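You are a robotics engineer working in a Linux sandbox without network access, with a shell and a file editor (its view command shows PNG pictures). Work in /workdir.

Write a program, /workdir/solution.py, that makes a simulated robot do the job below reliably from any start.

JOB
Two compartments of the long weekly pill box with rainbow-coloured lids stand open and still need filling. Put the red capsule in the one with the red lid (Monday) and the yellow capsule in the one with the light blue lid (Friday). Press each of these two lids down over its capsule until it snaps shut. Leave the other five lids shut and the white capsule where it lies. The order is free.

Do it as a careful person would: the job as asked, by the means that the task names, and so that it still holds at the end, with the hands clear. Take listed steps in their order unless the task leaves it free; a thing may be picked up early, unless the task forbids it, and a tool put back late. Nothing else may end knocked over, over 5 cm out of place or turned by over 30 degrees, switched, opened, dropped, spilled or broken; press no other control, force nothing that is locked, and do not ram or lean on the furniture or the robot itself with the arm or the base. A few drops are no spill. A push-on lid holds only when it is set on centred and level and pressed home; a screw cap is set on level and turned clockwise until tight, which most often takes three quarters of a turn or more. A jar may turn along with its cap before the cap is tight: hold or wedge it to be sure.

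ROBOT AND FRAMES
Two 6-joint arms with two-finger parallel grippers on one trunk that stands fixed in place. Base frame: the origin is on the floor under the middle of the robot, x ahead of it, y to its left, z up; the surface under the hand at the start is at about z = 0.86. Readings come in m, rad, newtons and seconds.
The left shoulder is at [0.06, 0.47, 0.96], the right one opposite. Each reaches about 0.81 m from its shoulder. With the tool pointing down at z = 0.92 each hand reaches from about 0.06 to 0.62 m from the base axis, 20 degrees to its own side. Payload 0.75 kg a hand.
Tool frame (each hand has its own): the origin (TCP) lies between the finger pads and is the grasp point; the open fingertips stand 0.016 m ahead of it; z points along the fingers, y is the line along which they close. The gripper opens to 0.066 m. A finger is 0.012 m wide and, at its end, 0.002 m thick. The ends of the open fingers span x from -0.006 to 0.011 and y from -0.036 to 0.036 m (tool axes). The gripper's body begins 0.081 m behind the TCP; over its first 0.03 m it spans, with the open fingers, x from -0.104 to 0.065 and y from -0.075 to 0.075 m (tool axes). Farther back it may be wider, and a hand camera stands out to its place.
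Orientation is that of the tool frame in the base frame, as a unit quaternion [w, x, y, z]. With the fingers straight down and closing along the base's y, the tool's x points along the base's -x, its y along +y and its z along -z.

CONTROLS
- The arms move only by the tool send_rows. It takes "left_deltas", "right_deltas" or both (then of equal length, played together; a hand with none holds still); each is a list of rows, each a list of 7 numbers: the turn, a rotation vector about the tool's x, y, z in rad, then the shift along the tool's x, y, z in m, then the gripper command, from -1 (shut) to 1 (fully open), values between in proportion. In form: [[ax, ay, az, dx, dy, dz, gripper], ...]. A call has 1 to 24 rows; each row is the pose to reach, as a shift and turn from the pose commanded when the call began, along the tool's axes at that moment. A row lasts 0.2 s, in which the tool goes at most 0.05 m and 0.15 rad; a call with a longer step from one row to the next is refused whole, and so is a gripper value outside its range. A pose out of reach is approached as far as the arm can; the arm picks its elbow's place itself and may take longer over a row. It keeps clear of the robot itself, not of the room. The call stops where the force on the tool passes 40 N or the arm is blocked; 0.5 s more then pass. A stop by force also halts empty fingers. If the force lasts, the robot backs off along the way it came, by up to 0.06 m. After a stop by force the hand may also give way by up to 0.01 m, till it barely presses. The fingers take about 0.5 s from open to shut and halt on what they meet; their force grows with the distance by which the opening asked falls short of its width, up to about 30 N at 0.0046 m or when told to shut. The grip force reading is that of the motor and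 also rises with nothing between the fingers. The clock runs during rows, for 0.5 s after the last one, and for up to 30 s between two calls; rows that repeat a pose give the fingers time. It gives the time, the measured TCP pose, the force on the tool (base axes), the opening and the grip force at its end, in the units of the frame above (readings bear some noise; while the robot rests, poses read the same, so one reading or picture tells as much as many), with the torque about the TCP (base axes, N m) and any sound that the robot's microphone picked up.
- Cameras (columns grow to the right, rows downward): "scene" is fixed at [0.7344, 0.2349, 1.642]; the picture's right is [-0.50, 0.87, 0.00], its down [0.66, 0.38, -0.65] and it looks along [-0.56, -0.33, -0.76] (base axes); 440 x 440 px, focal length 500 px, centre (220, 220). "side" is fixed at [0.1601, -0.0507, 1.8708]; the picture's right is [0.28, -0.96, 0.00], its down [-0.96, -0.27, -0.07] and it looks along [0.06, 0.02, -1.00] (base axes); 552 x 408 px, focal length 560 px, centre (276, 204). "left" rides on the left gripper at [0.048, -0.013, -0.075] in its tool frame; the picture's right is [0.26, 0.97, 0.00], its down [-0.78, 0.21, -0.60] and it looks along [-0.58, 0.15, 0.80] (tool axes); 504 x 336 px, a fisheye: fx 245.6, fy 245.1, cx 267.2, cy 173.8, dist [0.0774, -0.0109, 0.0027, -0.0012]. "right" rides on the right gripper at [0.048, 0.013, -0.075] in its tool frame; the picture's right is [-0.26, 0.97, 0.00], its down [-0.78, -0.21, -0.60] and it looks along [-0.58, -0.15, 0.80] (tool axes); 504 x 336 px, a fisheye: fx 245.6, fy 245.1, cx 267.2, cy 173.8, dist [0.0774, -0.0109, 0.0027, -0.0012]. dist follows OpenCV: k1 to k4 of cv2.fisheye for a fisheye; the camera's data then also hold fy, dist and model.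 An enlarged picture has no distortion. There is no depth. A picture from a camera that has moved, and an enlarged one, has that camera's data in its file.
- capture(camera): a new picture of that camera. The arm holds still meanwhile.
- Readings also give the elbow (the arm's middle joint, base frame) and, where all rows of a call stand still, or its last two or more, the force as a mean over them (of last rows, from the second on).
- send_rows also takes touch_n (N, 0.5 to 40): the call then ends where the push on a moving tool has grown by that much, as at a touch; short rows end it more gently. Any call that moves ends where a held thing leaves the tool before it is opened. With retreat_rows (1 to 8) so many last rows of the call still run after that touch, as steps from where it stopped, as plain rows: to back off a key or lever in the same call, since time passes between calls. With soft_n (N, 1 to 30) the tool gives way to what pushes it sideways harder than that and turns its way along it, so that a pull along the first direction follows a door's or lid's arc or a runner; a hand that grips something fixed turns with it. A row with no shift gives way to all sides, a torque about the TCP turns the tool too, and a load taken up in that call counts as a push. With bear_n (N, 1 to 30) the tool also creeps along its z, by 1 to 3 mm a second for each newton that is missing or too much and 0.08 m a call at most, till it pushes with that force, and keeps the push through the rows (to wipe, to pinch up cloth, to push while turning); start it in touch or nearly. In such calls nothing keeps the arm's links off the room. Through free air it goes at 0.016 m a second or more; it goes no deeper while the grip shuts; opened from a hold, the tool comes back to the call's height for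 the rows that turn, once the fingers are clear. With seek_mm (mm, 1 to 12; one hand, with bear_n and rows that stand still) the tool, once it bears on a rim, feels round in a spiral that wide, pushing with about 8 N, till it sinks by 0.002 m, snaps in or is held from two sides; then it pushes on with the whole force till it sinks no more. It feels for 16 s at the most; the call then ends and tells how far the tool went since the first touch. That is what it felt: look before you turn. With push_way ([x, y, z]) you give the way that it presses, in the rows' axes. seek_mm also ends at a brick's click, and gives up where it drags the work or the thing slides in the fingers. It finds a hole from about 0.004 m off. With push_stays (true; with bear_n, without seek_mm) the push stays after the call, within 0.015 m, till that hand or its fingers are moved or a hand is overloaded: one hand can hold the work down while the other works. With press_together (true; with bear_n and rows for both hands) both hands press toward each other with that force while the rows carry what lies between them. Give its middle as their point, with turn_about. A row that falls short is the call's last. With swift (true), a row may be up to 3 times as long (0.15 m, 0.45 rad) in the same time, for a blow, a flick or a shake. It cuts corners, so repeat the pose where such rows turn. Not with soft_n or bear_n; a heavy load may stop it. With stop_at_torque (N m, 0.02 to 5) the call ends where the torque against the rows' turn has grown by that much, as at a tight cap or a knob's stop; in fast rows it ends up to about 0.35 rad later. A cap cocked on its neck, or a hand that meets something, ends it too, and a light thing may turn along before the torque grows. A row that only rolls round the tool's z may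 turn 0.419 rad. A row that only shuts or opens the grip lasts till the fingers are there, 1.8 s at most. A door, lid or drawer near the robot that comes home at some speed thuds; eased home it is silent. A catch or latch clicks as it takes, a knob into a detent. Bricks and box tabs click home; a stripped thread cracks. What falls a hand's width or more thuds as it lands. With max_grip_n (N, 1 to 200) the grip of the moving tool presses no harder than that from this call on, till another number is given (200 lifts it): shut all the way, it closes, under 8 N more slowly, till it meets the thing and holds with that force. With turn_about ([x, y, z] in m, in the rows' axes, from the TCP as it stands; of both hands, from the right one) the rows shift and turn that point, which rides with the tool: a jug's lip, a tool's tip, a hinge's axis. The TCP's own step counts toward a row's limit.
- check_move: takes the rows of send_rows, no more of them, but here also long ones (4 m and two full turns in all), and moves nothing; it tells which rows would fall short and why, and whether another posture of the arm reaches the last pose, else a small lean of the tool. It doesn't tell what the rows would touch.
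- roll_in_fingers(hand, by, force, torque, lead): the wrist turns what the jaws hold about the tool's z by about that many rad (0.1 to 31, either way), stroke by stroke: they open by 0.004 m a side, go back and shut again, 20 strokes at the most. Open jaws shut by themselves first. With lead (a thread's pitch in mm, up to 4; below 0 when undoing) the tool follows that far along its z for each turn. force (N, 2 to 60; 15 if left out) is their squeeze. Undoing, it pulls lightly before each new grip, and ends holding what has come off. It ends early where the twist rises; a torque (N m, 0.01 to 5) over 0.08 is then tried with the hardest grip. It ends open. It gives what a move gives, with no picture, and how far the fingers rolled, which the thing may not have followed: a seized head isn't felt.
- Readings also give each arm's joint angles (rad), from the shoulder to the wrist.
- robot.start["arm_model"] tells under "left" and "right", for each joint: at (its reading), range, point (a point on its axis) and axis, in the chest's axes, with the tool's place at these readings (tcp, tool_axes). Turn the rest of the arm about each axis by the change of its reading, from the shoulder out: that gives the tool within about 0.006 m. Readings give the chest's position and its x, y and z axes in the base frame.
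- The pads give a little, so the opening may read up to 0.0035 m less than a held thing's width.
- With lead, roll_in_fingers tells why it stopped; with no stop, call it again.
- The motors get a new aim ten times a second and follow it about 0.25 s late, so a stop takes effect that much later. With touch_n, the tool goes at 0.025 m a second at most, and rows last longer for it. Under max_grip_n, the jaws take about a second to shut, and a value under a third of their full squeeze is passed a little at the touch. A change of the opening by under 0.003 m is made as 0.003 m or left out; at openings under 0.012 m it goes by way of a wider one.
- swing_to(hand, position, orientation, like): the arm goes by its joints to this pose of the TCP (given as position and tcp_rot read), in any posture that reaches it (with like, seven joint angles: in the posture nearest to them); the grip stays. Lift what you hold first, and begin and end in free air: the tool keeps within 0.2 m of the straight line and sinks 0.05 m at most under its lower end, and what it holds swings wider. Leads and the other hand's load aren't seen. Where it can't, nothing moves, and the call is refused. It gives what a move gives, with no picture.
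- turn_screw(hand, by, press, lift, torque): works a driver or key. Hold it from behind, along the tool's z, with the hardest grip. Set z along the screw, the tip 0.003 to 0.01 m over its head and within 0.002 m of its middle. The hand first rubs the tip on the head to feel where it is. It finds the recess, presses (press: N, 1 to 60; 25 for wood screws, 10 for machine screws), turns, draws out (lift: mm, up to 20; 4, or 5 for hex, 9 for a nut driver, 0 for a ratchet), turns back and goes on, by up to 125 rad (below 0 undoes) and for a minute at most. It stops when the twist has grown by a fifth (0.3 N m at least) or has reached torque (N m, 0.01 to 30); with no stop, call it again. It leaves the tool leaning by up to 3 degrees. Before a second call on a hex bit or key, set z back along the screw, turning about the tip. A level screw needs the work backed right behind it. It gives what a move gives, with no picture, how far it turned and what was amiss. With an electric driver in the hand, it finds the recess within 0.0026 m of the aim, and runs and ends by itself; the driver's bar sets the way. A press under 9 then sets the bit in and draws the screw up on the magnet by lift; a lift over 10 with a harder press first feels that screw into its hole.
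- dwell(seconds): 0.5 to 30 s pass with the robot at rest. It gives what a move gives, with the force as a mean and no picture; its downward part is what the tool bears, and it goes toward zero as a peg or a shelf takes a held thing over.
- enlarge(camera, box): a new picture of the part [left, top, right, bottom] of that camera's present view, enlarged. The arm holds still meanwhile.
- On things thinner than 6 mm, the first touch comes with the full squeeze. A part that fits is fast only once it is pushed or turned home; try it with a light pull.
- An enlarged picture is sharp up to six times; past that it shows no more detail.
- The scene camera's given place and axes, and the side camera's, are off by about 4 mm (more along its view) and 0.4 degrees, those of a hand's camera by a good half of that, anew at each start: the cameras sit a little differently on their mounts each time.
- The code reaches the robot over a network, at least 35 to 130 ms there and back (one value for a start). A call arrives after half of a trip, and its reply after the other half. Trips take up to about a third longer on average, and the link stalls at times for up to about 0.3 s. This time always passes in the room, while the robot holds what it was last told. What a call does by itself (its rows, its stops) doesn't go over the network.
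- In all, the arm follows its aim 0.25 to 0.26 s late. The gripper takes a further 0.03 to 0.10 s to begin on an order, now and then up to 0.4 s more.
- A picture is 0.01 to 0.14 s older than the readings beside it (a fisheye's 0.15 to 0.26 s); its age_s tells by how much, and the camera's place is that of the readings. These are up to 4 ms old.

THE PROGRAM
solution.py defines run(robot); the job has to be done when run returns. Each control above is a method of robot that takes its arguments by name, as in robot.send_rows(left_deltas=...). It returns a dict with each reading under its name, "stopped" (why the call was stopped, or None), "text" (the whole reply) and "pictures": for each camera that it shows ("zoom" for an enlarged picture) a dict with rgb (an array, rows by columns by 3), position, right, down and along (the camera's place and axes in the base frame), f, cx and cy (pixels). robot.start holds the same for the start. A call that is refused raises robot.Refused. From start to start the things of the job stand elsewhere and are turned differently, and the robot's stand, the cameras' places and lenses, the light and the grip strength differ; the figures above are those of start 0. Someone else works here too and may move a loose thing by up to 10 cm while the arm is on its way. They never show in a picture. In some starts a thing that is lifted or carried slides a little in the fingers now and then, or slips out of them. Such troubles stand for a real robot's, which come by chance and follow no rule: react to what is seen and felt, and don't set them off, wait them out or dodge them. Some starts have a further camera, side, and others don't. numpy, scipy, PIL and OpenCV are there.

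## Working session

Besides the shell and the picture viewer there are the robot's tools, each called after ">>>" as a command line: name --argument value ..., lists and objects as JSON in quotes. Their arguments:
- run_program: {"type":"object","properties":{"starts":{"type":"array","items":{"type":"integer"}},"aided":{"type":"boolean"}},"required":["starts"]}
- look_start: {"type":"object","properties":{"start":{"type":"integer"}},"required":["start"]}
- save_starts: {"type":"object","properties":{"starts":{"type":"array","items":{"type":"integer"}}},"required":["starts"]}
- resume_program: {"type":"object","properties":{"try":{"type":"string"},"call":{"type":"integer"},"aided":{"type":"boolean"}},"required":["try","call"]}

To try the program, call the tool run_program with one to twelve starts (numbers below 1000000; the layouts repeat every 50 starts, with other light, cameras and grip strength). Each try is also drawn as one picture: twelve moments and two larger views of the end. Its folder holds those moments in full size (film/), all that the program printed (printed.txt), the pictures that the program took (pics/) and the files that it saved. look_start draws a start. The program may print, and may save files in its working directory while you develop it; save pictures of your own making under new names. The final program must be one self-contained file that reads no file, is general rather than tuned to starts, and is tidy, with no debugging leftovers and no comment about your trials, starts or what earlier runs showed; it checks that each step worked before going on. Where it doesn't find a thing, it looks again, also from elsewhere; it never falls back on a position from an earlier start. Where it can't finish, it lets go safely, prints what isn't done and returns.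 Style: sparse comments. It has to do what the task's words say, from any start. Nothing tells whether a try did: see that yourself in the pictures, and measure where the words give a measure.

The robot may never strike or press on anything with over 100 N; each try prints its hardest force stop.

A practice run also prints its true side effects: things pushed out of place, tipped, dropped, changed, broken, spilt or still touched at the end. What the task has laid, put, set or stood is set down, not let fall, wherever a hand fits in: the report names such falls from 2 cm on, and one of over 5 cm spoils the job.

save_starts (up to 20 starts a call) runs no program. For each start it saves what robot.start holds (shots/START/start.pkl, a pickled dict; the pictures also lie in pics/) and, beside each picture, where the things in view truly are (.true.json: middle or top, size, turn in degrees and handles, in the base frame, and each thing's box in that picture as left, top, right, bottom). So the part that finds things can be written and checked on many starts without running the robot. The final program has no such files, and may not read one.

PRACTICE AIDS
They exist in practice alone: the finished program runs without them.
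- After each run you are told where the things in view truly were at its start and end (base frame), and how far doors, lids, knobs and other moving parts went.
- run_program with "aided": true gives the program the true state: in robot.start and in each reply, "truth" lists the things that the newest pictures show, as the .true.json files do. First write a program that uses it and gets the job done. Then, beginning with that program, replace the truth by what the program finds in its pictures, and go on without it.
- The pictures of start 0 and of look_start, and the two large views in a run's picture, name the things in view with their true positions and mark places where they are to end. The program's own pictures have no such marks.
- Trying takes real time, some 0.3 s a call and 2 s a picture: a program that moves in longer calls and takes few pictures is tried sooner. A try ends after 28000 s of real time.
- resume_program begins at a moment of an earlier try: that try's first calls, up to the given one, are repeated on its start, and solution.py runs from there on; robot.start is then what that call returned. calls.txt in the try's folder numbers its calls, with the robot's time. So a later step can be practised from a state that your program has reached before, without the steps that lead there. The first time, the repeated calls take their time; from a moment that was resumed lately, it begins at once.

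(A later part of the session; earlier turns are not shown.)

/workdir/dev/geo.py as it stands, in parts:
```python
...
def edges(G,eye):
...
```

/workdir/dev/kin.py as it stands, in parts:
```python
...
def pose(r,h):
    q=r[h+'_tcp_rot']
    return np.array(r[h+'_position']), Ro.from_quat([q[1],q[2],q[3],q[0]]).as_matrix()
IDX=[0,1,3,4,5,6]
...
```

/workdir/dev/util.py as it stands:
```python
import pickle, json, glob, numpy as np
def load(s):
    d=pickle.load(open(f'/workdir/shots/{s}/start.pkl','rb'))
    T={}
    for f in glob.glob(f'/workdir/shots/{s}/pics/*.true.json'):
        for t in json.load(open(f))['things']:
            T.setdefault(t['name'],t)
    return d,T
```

```bash
mkdir -p /workdir/dev/src; cd /workdir/dev/src; cat > a_see.py <<'E'
"""Put two capsules into a weekly pill box and snap their lids shut."""
from collections import namedtuple
from itertools import combinations, product

import cv2
import numpy as np
from scipy.optimize import least_squares
from scipy.spatial.transform import Rotation

COUNTER = 0.86
UP = np.array([0.0, 0.0, 1.0])
TIP = np.array([0.003, 0.0, 0.016])  # middle of the fingertips, tool axes
FULL_OPENING = 0.066

# Box axes: x along the week, y toward the hinges, z up from the counter.
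PITCH = 0.030
RIM, LID_TOP = 0.022, 0.024
HINGE = np.array([0.0, 0.0205, 0.023])
LID_SIZE = np.array([[-0.0138, 0.001], [0.0138, 0.0467]])
LID_HUES = np.array([4, 31, 54, 105, 199, 232, 275])
FILLED_DAYS = (1, 2, 3, 5, 6)
CAPSULE_LENGTH, CAPSULE_RADIUS = 0.0187, 0.0037

Dose = namedtuple("Dose", "colour hue name day")
DOSES = (Dose("red", 4, "Monday", 0), Dose("yellow", 46, "Friday", 4))
Capsule = namedtuple("Capsule", "centre yaw length quality")


class Trouble(Exception):
    pass


def norm(vectors):
    return np.linalg.norm(vectors, axis=-1)


def turn(vector):
    return cv2.Rodrigues(np.asarray(vector, float))[0]


def turn_vector(matrix):
    return Rotation.from_matrix(matrix).as_rotvec()


def heading(vector):
    return np.arctan2(vector[1], vector[0])


def wrap(angle, period=2 * np.pi):
    return (angle + period / 2) % period - period / 2


def grid(*axes):
    return np.array(list(product(*axes)), float)


# ---------------------------------------------------------------- seeing

class View:
    """A picture, white-balanced on the counter, with its camera."""

    def __init__(self, picture, origin=None, axes=None):
        self.origin = np.array(picture["position"]) if origin is None else origin
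        self.axes = np.array([picture[k] for k in ("right", "down", "along")]) if axes is None else axes
        self.focal = np.array([picture["f"], picture.get("fy", picture["f"])])
        self.middle = np.array([picture["cx"], picture["cy"]]) - 0.5
        self.dist = picture["dist"] if picture.get("model") == "fisheye" else None
        rgb = picture["rgb"].astype(np.float32) / 255
        some = rgb[::3, ::3].reshape(-1, 3)
        grey = some[(some.min(1) > 0.6 * some.max(1)) & (some.max(1) < 0.98)]
        if len(grey) > 200:
            bright = grey[grey.max(1) >= np.percentile(grey.max(1), 65)]
            rgb /= np.median(bright / bright.mean(1, keepdims=True), axis=0)
        self.hue, self.saturation, self.value = cv2.split(cv2.cvtColor(rgb, cv2.COLOR_RGB2HSV))
        red, green, blue = cv2.split(rgb)
        self.chroma = np.dstack([red - (green + blue) / 2, 0.866 * (green - blue)])

    def bend(self, angle):
        return 1 + np.polyval([*self.dist[::-1], 0], angle ** 2)

    def project(self, points):
        local = (points - self.origin) @ self.axes.T
        if self.dist is None:
            scale = 1 / np.maximum(local[..., 2], 1e-3)
        else:
            radius = norm(local[..., :2]) + 1e-12
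            angle = np.minimum(np.arctan2(radius, local[..., 2]), 1.6)
            scale = angle * self.bend(angle) / radius
        return local[..., :2] * scale[..., None] * self.focal + self.middle

    def rays(self, pixels):
        flat = (pixels - self.middle) / self.focal
        depth = np.ones(flat.shape[:-1])
        if self.dist is not None:
            angle = radius = norm(flat) + 1e-12
            for _ in range(8):
                angle = radius / self.bend(angle)
            depth = radius / np.tan(angle)
        return np.concatenate([flat, depth[..., None]], axis=-1) @ self.axes

    def on_level(self, pixels, z):
        rays = self.rays(pixels)
        return self.origin + rays * ((z - self.origin[2]) / np.minimum(rays[..., 2:], -1e-3))

    def pixels_per_metre(self, point):
        return self.focal[0] / norm(point - self.origin)

    def sample(self, image, pixels, smooth=True):
        flat = pixels.reshape(-1, pixels.shape[-2], 2).astype(np.float32)
        values = cv2.remap(image, flat, None, cv2.INTER_LINEAR if smooth else cv2.INTER_NEAREST)
        return values.reshape(pixels.shape[:-1] + image.shape[2:])

    def inside(self, pixels, margin=4):
        return np.all((pixels > margin) & (pixels < np.array(self.value.shape[::-1]) - 1 - margin), axis=-1)

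    def tinted(self, hue, saturation=0.2, spread=11):
        return (np.abs(wrap(self.hue - hue, 360)) < spread) & (self.saturation > saturation) & (self.value > 0.1)

    def lid_mask(self, day):
        warm = day < 3
        return self.tinted(LID_HUES[day], 0.33 if warm else 0.17, 11 if warm else 17)


def blobs(mask, least):
    count, labels, stats, _ = cv2.connectedComponentsWithStats(mask.astype(np.uint8))
    for label in range(1, count):
        left, top, width, height, area = stats[label]
        if area >= least:
            rows, columns = np.nonzero(labels[top:top + height, left:left + width] == label)
            yield np.column_stack([columns + left, rows + top]).astype(float)


def find_edges(view, points, along, inward, reach, strength):
    """Look across model edges for the steepest fall of strength(pixels)."""
    start = view.project(points)
    tangent = view.project(points + 0.001 * along) - start
    normal = tangent[:, ::-1] * [1, -1] / norm(tangent)[:, None]
    normal *= np.sign(np.sum(normal * (start - view.project(points + inward)), axis=1))[:, None]
    reach = np.ceil(reach)
    steps = np.arange(-reach - 1, reach + 1.1, 0.5)
    profile = strength(start[:, None] + normal[:, None] * steps[:, None])
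    fall, steps = profile[:, :-4] - profile[:, 4:], steps[2:-2]
    best = np.clip(np.argmax(fall * (1 - 0.5 * (steps / reach) ** 2), axis=1), 1, len(steps) - 2)
    before, peak, after = (fall[np.arange(len(best)), best + k] for k in (-1, 0, 1))
    shift = 0.25 * (before - after) / np.minimum(before - 2 * peak + after, -1e-6)
    return start + normal * (steps[best] + np.clip(shift, -0.5, 0.5))[:, None], normal, peak


def fit_edges(view, points, pixels, normals, pivot, motion, spread, tolerance):
    """Robustly fit a small turn about pivot and a shift that lay the points on their edges."""
    def misses(scaled):
        moved = (points - pivot) @ turn(scaled[:3] * spread[:3]).T + pivot + scaled[3:] * spread[3:]
        return np.r_[np.sum((view.project(moved) - pixels) * normals, axis=1) / tolerance, scaled]

    def loss(squares):
        cauchy = np.array([np.log1p(squares), 1 / (1 + squares), -1 / (1 + squares) ** 2])
        cauchy[:, -6:] = squares[-6:], np.ones(6), np.zeros(6)
        return cauchy

    fit = least_squares(misses, motion / spread, loss=loss, max_nfev=25)
    return fit.x * spread, np.abs(fit.fun[:-6]) * tolerance


def finger_outline(opening):
    """Points on the fingers' visible edges, with each edge's direction and its way inward."""
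    points, along, inward = [], [], []
    for side in (-1, 1):
        for start, way, lengths in (([-0.0015, 0, 0.016], [-0.33, 0.082, -1], np.linspace(0.003, 0.026, 10)),
                                    ([-0.0015, 0, 0.016], [1, 0, 0], np.linspace(0.0025, 0.0075, 6)),
                                    ([0.0083, 0.0018, 0.016], [0.214, 0.393, -1], np.linspace(0.003, 0.026, 10))):
            for length in lengths:
                point = np.add(start, np.multiply(way, length)) + [0, opening / 2, 0]
                points.append(point * [1, side, 1])
                along.append(np.multiply(way, [1, side, 1]))
                inward.append((np.array([0.003, opening / 2 + 0.003, 0.005]) - point) * [1, side, 1])
    return np.array(points), np.array(along), np.array(inward)


def camera_on_fingers(view, opening):
    """The true place and axes of a hand camera (view in tool axes), from the fingers' outline."""
    points, along, inward = finger_outline(opening)
    spread, motion = np.array([0.005] * 3 + [0.003] * 3), np.zeros(6)
    for reach in (13, 9, 5, 3):
        moved = (points - view.origin) @ turn(motion[:3]).T + view.origin + motion[3:]
        pixels, normals, contrast = find_edges(view, moved, along, inward, reach,
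                                               lambda at: -np.minimum(view.sample(view.value, at), 0.6))
        good = contrast > 0.06
        motion, misses = fit_edges(view, points[good], pixels[good], normals[good], view.origin,
                                   motion, spread, max(reach / 4, 0.8))
    if np.sum(misses < 1) < 36:
        return None
    return view.origin - turn(motion[:3]).T @ motion[3:], view.axes @ turn(motion[:3])


class Box:
    def __init__(self, origin, axes, support=0):
        self.origin, self.axes, self.support = origin, axes, support
        self.yaw = heading(axes[:, 0])

    def place(self, points, day=3):
        return (np.asarray(points) + [(day - 3) * PITCH, 0, 0]) @ self.axes.T + self.origin

    def local(self, points, day=3):
        return (points - self.origin) @ self.axes - [(day - 3) * PITCH, 0, 0]


def on_lid(spots, angle=0.0):
    """Spots (across, out from the hinge) of a lid's top face, in its compartment's axes."""
    spots = np.asarray(spots, float)
    axes = np.array([[1, 0, 0], [0, -np.cos(angle), np.sin(angle)]])
    return HINGE + spots @ axes + 0.0008 * np.array([0, np.sin(angle), np.cos(angle)])


LID_SPOTS = grid(np.linspace(-0.012, 0.012, 5), np.linspace(0.003, 0.045, 8))


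def spot_box(view):
    """A rough level pose of the box, from the colours of the five shut lids."""
    level = COUNTER + LID_TOP
    labels = np.zeros(view.value.shape, np.uint8)
    labels[view.value > 0.22] = 9
    patches = []
    for day in FILLED_DAYS:
        mask = view.lid_mask(day)
        labels[mask] = day
        for pixels in blobs(mask, 15):
            spots = view.on_level(pixels[::1 + len(pixels) // 300], level)
            centre = spots.mean(0)
            if 0.1 < centre[0] < 0.62 and abs(centre[1]) < 0.55 and 0.004 < norm(spots.std(0)) < 0.03:
                patches.append((day, centre))
    poses = []
    for (first, here), (second, there) in combinations(patches, 2):
        gap = (second - first) * PITCH
        if gap and abs(norm(there - here) - gap) < 0.01 + 0.15 * gap:
            yaw = heading(there - here)
            centre = (here + there) / 2 - turn(yaw * UP) @ [((first + second) / 2 - 3) * PITCH, -0.003, 0]
            poses.append([*centre[:2], yaw])
    if not poses:
        return None
    model = np.concatenate([on_lid(LID_SPOTS) + [(day - 3) * PITCH, 0, 0] for day in FILLED_DAYS])
    wanted = np.repeat(FILLED_DAYS, len(LID_SPOTS))

    def scores(tried):
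        x, y, yaw = tried.T[..., None]
        flat = (model[:, 0] + 1j * model[:, 1]) * np.exp(1j * yaw) + x + 1j * y
        pixels = view.project(np.stack([flat.real, flat.imag, np.full(flat.shape, level)], axis=-1))
        seen = view.sample(labels, pixels, smooth=False)
        return np.sum((seen == wanted) - 0.3 * ((seen != wanted) & (seen > 0)), axis=1)

    poses = np.array(poses)
    pose = poses[np.argmax(scores(poses))]
    for step in (0.004, 0.004, 0.004, 0.002, 0.002, 0.002, 0.001, 0.001):
        tried = pose + grid(*[(0, -step, step)] * 3) * [1, 1, 12]
        pose = tried[np.argmax(scores(tried))]
    if scores(pose[None])[0] < 22:
        return None
    return Box(np.array([*pose[:2], COUNTER]), turn(pose[2] * UP))


def lid_outlines():
    points, along, inward, days = [], [], [], []
    for day, axis, end, share in product(FILLED_DAYS, (0, 1), (0, 1), np.linspace(0.1, 0.9, 9)):
        spot = LID_SIZE[0] + share * (LID_SIZE[1] - LID_SIZE[0])
        spot[axis] = LID_SIZE[end, axis]
        points.append(on_lid(spot) + [(day - 3) * PITCH, 0, -0.0003])
        along.append(np.eye(3)[1 - axis])
        inward.append(0.1 * (on_lid(LID_SIZE.mean(0)) - on_lid(spot)))
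        days.append(day)
    return np.array(points), np.array(along), np.array(inward), np.array(days)


LID_OUTLINES = lid_outlines()


def find_box(view, tilt=0.001):
    """The box's pose fitted to its lids' edges; tilt is how far off level the view may be."""
    rough = spot_box(view)
    if rough is None:
        return None
    points, along, inward, days = LID_OUTLINES
    points, along, inward = rough.place(points), along @ rough.axes.T, inward @ rough.axes.T
    tint = np.exp(-1j * np.radians(LID_HUES[days]))[:, None]

    def strength(pixels):
        colour = view.sample(view.chroma, pixels) @ [1, 1j] * tint
        return np.maximum(colour.real - np.maximum(np.abs(colour.imag) - 0.2 * colour.real, 0), 0)

    pivot = points[np.argmin(norm(view.project(points) - view.middle))]
    scale = view.pixels_per_metre(pivot)
    spread, motion = np.array([tilt, tilt, 0.1, 0.01, 0.01, 0.15 * tilt]), np.zeros(6)
    for reach in (0.006, 0.005, 0.004, 0.003, 0.002, 0.0015):
        moved = (points - pivot) @ turn(motion[:3]).T + pivot + motion[3:]
        pixels, normals, contrast = find_edges(view, moved, along, inward, 1.5 + reach * scale, strength)
        within, beyond = (view.sample(view.value, pixels + k * normals) for k in (-3, 4))
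        good = (contrast > 0.035) & view.inside(pixels) & (beyond > 0.3 * within)
        if good.sum() < 25:
            return None
        motion, misses = fit_edges(view, points[good], pixels[good], normals[good], pivot,
                                   motion, spread, max(reach * scale / 4, 0.7))
    support = int(np.sum(misses < 1))
    if support < max(25, 0.5 * good.sum()):
        return None
    spin = turn(motion[:3])
    return Box(spin @ (rough.origin - pivot) + pivot + motion[3:], spin @ rough.axes, support)


def lid_angle(view, box, day):
    """How far a lid stands open, or None if the view doesn't show it."""
    angles = np.radians(np.arange(0, 126, 2))
    pixels = view.project(np.array([box.place(on_lid(LID_SPOTS, angle), day) for angle in angles]))
    mask = view.lid_mask(day)
    share = view.sample(mask.astype(np.float32), pixels).mean(axis=1)
    covered = np.array([cv2.contourArea(cv2.convexHull(outline.astype(np.float32))) for outline in pixels])
    best = np.argmax(share ** 3 * covered ** 0.5)
    return angles[best] if share[best] > 0.6 else None


def find_capsules(view, dose, level=COUNTER + CAPSULE_RADIUS):
    """Capsule-sized blobs of the dose's colour that lie on a bare, pale surface, best first."""
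    found = []
    core = view.tinted(dose.hue, 0.5, 12)
    mask = cv2.morphologyEx(view.tinted(dose.hue, 0.4, 13).astype(np.uint8), cv2.MORPH_CLOSE, np.ones((3, 3)))
    for pixels in blobs(mask, 6):
        columns, rows = pixels.astype(int).T
        if core[rows, columns].mean() < 0.3 or not view.inside(pixels, 1).all():
            continue
        spots = view.on_level(cv2.convexHull(pixels.astype(np.float32))[:, 0].astype(float), level)
        shape = cv2.moments((spots[:, :2] * 1000).astype(np.float32))
        if shape["m00"] < 15:
            continue
        centre = np.array([shape["m10"] / shape["m00"] / 1000, shape["m01"] / shape["m00"] / 1000, level])
        if not (0.15 < centre[0] < 0.66 and abs(centre[1]) < 0.65):
            continue
        sight = centre - view.origin
        slant = CAPSULE_RADIUS * 1000 * sight[:2] / sight[2]
        spread = np.array([[shape["mu20"], shape["mu11"]], [shape["mu11"], shape["mu02"]]]) / shape["m00"]
        way = np.linalg.eigh(spread - 0.27 * np.outer(slant, slant))[1][:, 1]
        blur = 1 / view.pixels_per_metre(centre)
        length, width = np.ptp(spots[:, :2] @ way) + 0.7 * blur, np.ptp(spots[:, :2] @ [-way[1], way[0]]) + 0.7 * blur
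        size = max(abs(np.log(length / CAPSULE_LENGTH)), 0.6 * abs(np.log(width / 0.0085)))
        ring = np.linspace(0, 2 * np.pi, 24, endpoint=False)
        reach = np.max(norm(pixels - pixels.mean(0))) * 1.2 + 3
        around = pixels.mean(0) + reach * np.column_stack([np.cos(ring), np.sin(ring)])
        pale = view.sample(view.saturation, around) < 0.36
        lit = view.sample(view.value, around) > 0.2
        if size < 0.45 and np.mean(pale & lit) > 0.6 and len(pixels) > 0.6 * cv2.contourArea(cv2.convexHull(pixels.astype(np.float32))):
            found.append(Capsule(centre, heading(way), length, (1 - size) * np.mean(pale & lit) ** 2))
    return sorted(found, key=lambda capsule: -capsule.quality)
E
cd ..; cat > t_see.py <<'E'
import sys,time; sys.path.insert(0,'src')
from util import *; from a_see import *
from kin import pose
np.set_printoptions(precision=1,suppress=True,linewidth=200)
for s in range(40):
    d,T=load(s); m=np.array(T['monday compartment']['top']); f=np.array(T['friday compartment']['top']); c=m+(f-m)*0.75; yaw=np.radians(T['monday compartment']['yaw'])
    out=f'{s:2d} '; t=time.time(); ex=''
    for cam in ('scene','side','left','right'):
        v=View(d['pictures'][cam]); hand=cam in('left','right')
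        if hand:
            p,R=pose(d,cam); tv=View(d['pictures'][cam],R.T@(v.origin-p),v.axes@R); r=camera_on_fingers(tv,0.066)
            if r is None: ex+=' NOCAL '+cam
            else: v.origin=p+R@r[0]; v.axes=r[1]@R.T
        b=find_box(v,0.07 if hand else 0.001)
        out+='| '+(' '*17 if b is None else f'{norm((b.origin-c)[:2])*1e3:4.0f} {np.degrees(wrap(b.yaw-yaw)):5.1f} n{b.support:4d} ')
        for dose,nm in zip(DOSES,('iron capsule','fish oil capsule')):
            cs=find_capsules(v,dose); tc=np.array(T[nm]['centre']); o=' '*11
            for k in cs:
                e=norm(k.centre-tc)
                if e<(0.045 if hand else 0.025): o=f'{e*1e3:3.0f} {np.degrees(wrap(k.yaw-np.radians(T[nm]["yaw"]+22.5),np.pi)):3.0f} {k.quality:.1f}'
                else: ex+=f' FP {cam} {dose.colour} {k.centre[:2].round(2).tolist()} q{k.quality:.2f}'
            out+=o+';'
    print(out,f'{time.time()-t:.1f}s',ex)
E
python3 t_see.py
```

```text
 0 |    5   0.1 n 156   5  -1 0.9;  3  -2 0.9;|    3   0.2 n 170   2   0 0.9;  3  -0 0.9;|                   11  -0 0.9;           ;|    4  -0.8 n 166   1 -10 0.4;           ; 0.5s 
 1 |   12   0.8 n 162  15  -3 1.0; 11  -2 0.9;|    3   0.7 n 168   2  -1 0.9;  3  -0 0.8;|   10   2.5 n  73            ; 20   2 0.8;|   12  -1.7 n 156            ;  7  -0 0.9; 0.5s 
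 2 |    5   0.3 n 176   5   0 0.8;  5  -2 0.9;|    6   0.6 n 179   6  -3 1.0;  5   2 1.0;|   26   1.0 n  37  32   3 0.9; 26  -1 0.9;|    6  -2.6 n 147  11  -6 0.9;  4  -3 1.0; 0.5s 
 3 |    5   0.6 n 158            ;  5  -7 0.7;|    3   0.4 n 178   5  -4 0.8;  2   4 0.9;|                   22   5 0.8;           ;|   13   1.8 n 174            ;  7   1 0.8; 0.5s  FP side red [0.63, -0.5] q0.70 FP side red [0.63, -0.48] q0.48 FP side red [0.63, -0.46] q0.27
 4 |   10   0.7 n 142  10  -1 0.9;  8  -1 0.8;|    3   0.7 n 177   4  -1 1.0;  4  -4 1.0;|   18   2.3 n 136  16   1 1.0;           ;|   14  -2.1 n  89            ;  6  -6 0.9; 0.5s 
 5 |   12   0.6 n 165  14   7 0.8;  9  -1 1.0;|    4   0.1 n 176   4 -13 0.8;  3  -2 0.9;|                             ;           ;|                             ; 24   4 1.0; 0.4s 
 6 |    4  -0.2 n 154   5   5 0.8;  2  -0 0.9;|    5   0.4 n 164   6  -2 0.8;  4  -1 1.0;|    8   2.0 n 150  12  -1 0.9;           ;|    3   2.7 n  55            ;           ; 0.6s  FP side yellow [0.53, -0.25] q0.62 FP side yellow [0.54, -0.23] q0.38
 7 |    9   0.2 n 174   6  -2 0.9;  9  -5 0.8;|   14   0.1 n 166  14  -5 0.8; 14  -9 0.7;|                             ;           ;|   14  -1.4 n 179  29  -3 0.5; 19   3 0.9; 0.5s 
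 8 |    3   0.1 n 164   8 -31 0.7;  4   0 1.0;|    6  -0.1 n 168   6   4 0.9;  6   0 0.9;|                             ;           ;|   19  -0.8 n 133            ; 18  -0 0.8; 0.5s  FP scene yellow [0.58, -0.18] q0.74
 9 |    1  -0.1 n 115   2  -4 0.9;           ;|    5  -0.0 n 174   4  -2 0.9;  5  -3 0.8;|   13   0.3 n 122  17  -1 0.9;           ;|    6  -0.1 n  30            ;           ; 0.6s  FP scene yellow [0.3, 0.01] q0.71
10 |    7   0.2 n 168   9  -1 0.9;  7  -3 1.0;|    1   0.2 n 153   0   1 0.9;  1  -1 0.9;|                             ;           ;|    7  -2.2 n 139  14  -6 0.8; 11  -4 0.9; 0.5s  FP scene red [0.58, -0.47] q0.55
11 |    6  -0.4 n 121   7 -30 0.6;  6   6 0.8;|    1   0.5 n 159   1   0 0.9;  2  -0 0.9;|    7  -2.4 n 144   5  -0 0.9; 20   1 0.8;|   18   0.5 n 133  18   5 0.9;           ; 0.6s  FP scene red [0.36, -0.02] q0.28
12 |   11  -0.0 n 171  11   6 0.9; 10   2 0.9;|    6   0.1 n 171   5  -7 0.9;  7  -2 1.0;|   24  -2.4 n 132            ;           ;|   10   2.7 n 134            ;  4   2 0.7; 0.4s 
13 |    8  -0.7 n 165   8   2 0.9;  9  -1 0.9;|    1  -0.3 n 168   1  -2 1.0;  2   9 0.9;|   22  -3.0 n  82  19  -4 0.9;           ;|   17  -3.9 n 126            ; 18  -6 1.0; 0.5s 
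14 |    3  -0.3 n 157   3   0 1.0;  1   0 0.9;|    8  -0.4 n 175   9  -5 0.8;  8   1 0.9;|    8  -1.1 n  73   9  -2 0.9; 10  -2 0.8;|   18  -1.7 n  58            ; 15   0 1.0; 0.5s 
15 |    6   0.1 n 136   7  -3 0.9;  4 -16 0.8;|    1  -0.3 n 165   1   4 0.9;  4  22 0.6;|    8  -1.2 n 107  10  -1 0.9;           ;|   13   1.5 n 112            ;  6   1 0.9; 0.5s  FP scene yellow [0.49, -0.21] q0.76 FP scene yellow [0.28, 0.01] q0.42
16 |    7   0.9 n 153   8  -4 1.0;  9  19 0.9;|    5   0.7 n 117            ;  5   3 0.9;|   12   0.9 n 147            ; 16   3 0.6;|   24  -1.1 n 173            ; 23  -3 0.9; 0.6s  FP side red [0.57, -0.38] q0.25 FP side yellow [0.45, -0.45] q0.60
17 |    5   0.7 n 160   5  -1 0.9;  4  -2 0.9;|    5   0.3 n 172   6   1 0.9;  4  -0 0.9;|   10  -0.0 n 100   9  -2 0.9; 12   4 0.9;|   21   0.5 n  97  23  -2 0.5; 22   1 1.0; 0.6s 
18 |    4  -0.4 n 176   3  -1 0.9;  5   0 0.9;|    4  -0.2 n 177   4   3 0.9;  6  -2 0.8;|    8  -0.6 n 176   8   0 1.0;           ;|   13  -2.3 n  95            ;  4  -2 0.7; 0.4s  FP scene yellow [0.25, -0.02] q0.57
19 |    5  -0.4 n 144   7  -3 0.9;  4  -3 0.9;|    4   0.3 n 159            ;  4  -0 0.9;|   16  -1.5 n 117  16   0 0.9; 32   0 0.4;|   22   0.4 n 110  32   3 0.9;           ; 0.4s 
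20 |   10  -0.2 n 142  12   4 0.8;  8  -1 0.9;|    1  -0.3 n 173   2   9 0.8;           ;|   25   6.0 n  83   3   5 0.9; 45   5 0.8;|   15  -2.0 n 152            ; 10   2 0.9; 0.9s  FP scene yellow [0.24, 0.15] q0.24
21 |    1   0.6 n 149   1  -2 0.9;  2   8 0.8;|    6   0.2 n 169   5   7 0.9;  5   5 0.7;|   17   2.7 n 122   5   6 1.0; 28  -1 0.7;|   18  -0.7 n 150  24   2 0.6; 14  -4 0.9; 0.4s  FP side yellow [0.51, -0.31] q0.86
22 |    3  -0.5 n 171   3  -1 0.9;  3  -2 0.9;|    7  -0.1 n 150   6   5 0.8;  7   1 0.8;|    5   2.8 n  94  14   5 0.7;           ;|   15  -1.8 n 150            ; 25  -3 0.9; 0.5s 
23 |    8  -0.4 n 174   6  -2 0.8; 11  -3 0.9;|    2  -0.2 n 178   0  -2 1.0;  4   1 0.7;|   17  -3.3 n  78            ; 25   6 0.8;|    1  -0.1 n 102            ;  2  -1 1.0; 0.7s 
24 |   17   1.3 n 175  14  -3 0.8; 19   5 0.9;|    3   0.6 n 132   3   1 0.9;  3  -3 0.9;|                             ;           ;|   11   0.0 n 157            ;           ; 0.5s 
25 |    8  -0.0 n 170   8  -4 0.9;  9  -1 0.9;|    2  -0.1 n 162   3  -1 1.0;  4 -12 0.8;|   15  -0.5 n 130  28   1 0.9;           ;|    5  -0.3 n 136            ;  8  -2 1.0; 0.5s  FP scene yellow [0.51, -0.3] q0.86 FP scene yellow [0.55, -0.34] q0.72
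26 |   10   0.3 n 160  10  -6 0.9; 10   2 0.9;|    2   0.3 n 149   3   2 0.9;  1   3 0.9;|   20   2.1 n 163  28  -5 0.7; 32   3 0.9;|    8   1.0 n 165            ; 10  -2 0.9; 0.6s 
27 |    6  -0.3 n 158   8  -3 0.9;  5   4 1.0;|    5   0.2 n 173   5   4 0.9;  6   4 0.8;|   10   0.0 n 105  13  -0 1.0;           ;|    5  -1.2 n 131   8  -6 0.9; 10  -0 0.9; 0.5s 
28 |    3  -0.0 n 131   3   1 0.9;  6   2 0.9;|    3   0.3 n 156   4   0 0.9;  7   1 0.7;|    4  -0.6 n  89   3  -0 0.9;  7  -2 0.7;|   18  -1.2 n 117  30  -3 1.0; 19   2 0.9; 0.5s  FP scene yellow [0.41, 0.01] q0.53
29 |    3  -0.6 n 158   8  -2 0.9;  2  -2 0.9;|    4  -0.1 n 172   4  -0 1.0;  5  -6 0.8;|   11  -2.5 n  79  21  -3 1.0;  8  -6 0.8;|   11  -2.1 n 141            ; 11   2 1.0; 0.5s 
30 |   11   0.4 n 150   9   0 0.9; 13  -2 0.9;|    2   0.4 n 179   2  -3 0.9;  2   1 0.8;|                             ;           ;|   14  -1.1 n 180            ; 17  -4 1.0; 0.4s 
31 |    9   0.4 n 132  10   1 1.0;  9   0 1.0;|    3   0.5 n 169   3  -1 0.9;  4   2 0.9;|    6  -0.5 n 113  10  -4 0.9;           ;|    9  -0.1 n 108            ; 10   1 0.9; 0.5s  FP side yellow [0.22, -0.12] q0.48 FP side yellow [0.22, -0.14] q0.37 FP side yellow [0.22, 0.15] q0.37
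32 |   16   0.3 n 162  13  -1 0.9; 15  -0 0.9;|    4   0.4 n 175            ;  4  -1 0.9;|    6   2.0 n 114   5  -3 0.9;           ;|    3   2.2 n 153  10  -4 0.7;  3  -0 0.8; 0.5s 
33 |    2   0.6 n 166   1   1 0.9;  5  -3 0.9;|    4   0.2 n 168   6  -5 0.8;  3  -0 0.9;|    6   1.1 n 177   8  -1 0.6; 15  -1 0.7;|    2  -1.2 n  81            ;  5  -2 1.0; 0.5s 
34 |    6  -0.2 n 178   5   1 1.0;  7   2 1.0;|    8  -0.0 n 166   6   4 0.9;  8  -4 0.8;|   12   1.4 n  62   8  -1 0.8; 15  -3 0.9;|   10  -0.6 n 167  10  -5 0.9; 11  -0 0.9; 0.5s 
35 |   10   0.1 n 158  10  -3 0.9; 10  -1 0.9;|    5   0.2 n 148   4  -0 0.8;  8   8 0.8;|   10  -0.1 n 173            ;           ;|   11  -0.9 n  74            ; 15   0 0.9; 0.4s 
36 |   11   0.4 n 163  11  -4 1.0; 10  -1 0.9;|    0   0.5 n 169   1   2 0.8;  1   1 1.0;|                             ;           ;|   20  -0.7 n 168  30   3 0.3; 22  -6 0.8; 0.4s 
37 |    3  -0.0 n 173   4  -2 0.9;  3  -0 0.9;|    3   0.1 n 168   3  -1 1.0;  3   0 0.7;|   21  -4.7 n 133  17  -3 0.8; 31 -11 0.9;|    7  -1.9 n  93            ;  9  -3 1.0; 0.4s 
38 |   10   0.8 n 174   7   0 0.9; 10   5 1.0;|    7   0.6 n 149  12  -6 0.7; 10   1 0.8;|    7  -2.8 n 141  31  -4 0.9;           ;|   18   3.4 n  45            ;           ; 0.4s 
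39 |   11  -0.5 n 164  11   1 0.9; 11  -2 1.0;|    6  -0.1 n 175   7  -2 0.8;  7  -4 0.9;|   12  -2.2 n  90  17  -6 1.0; 13   3 0.6;|   17  -1.3 n 134  36   2 0.8;           ; 0.4s 
```

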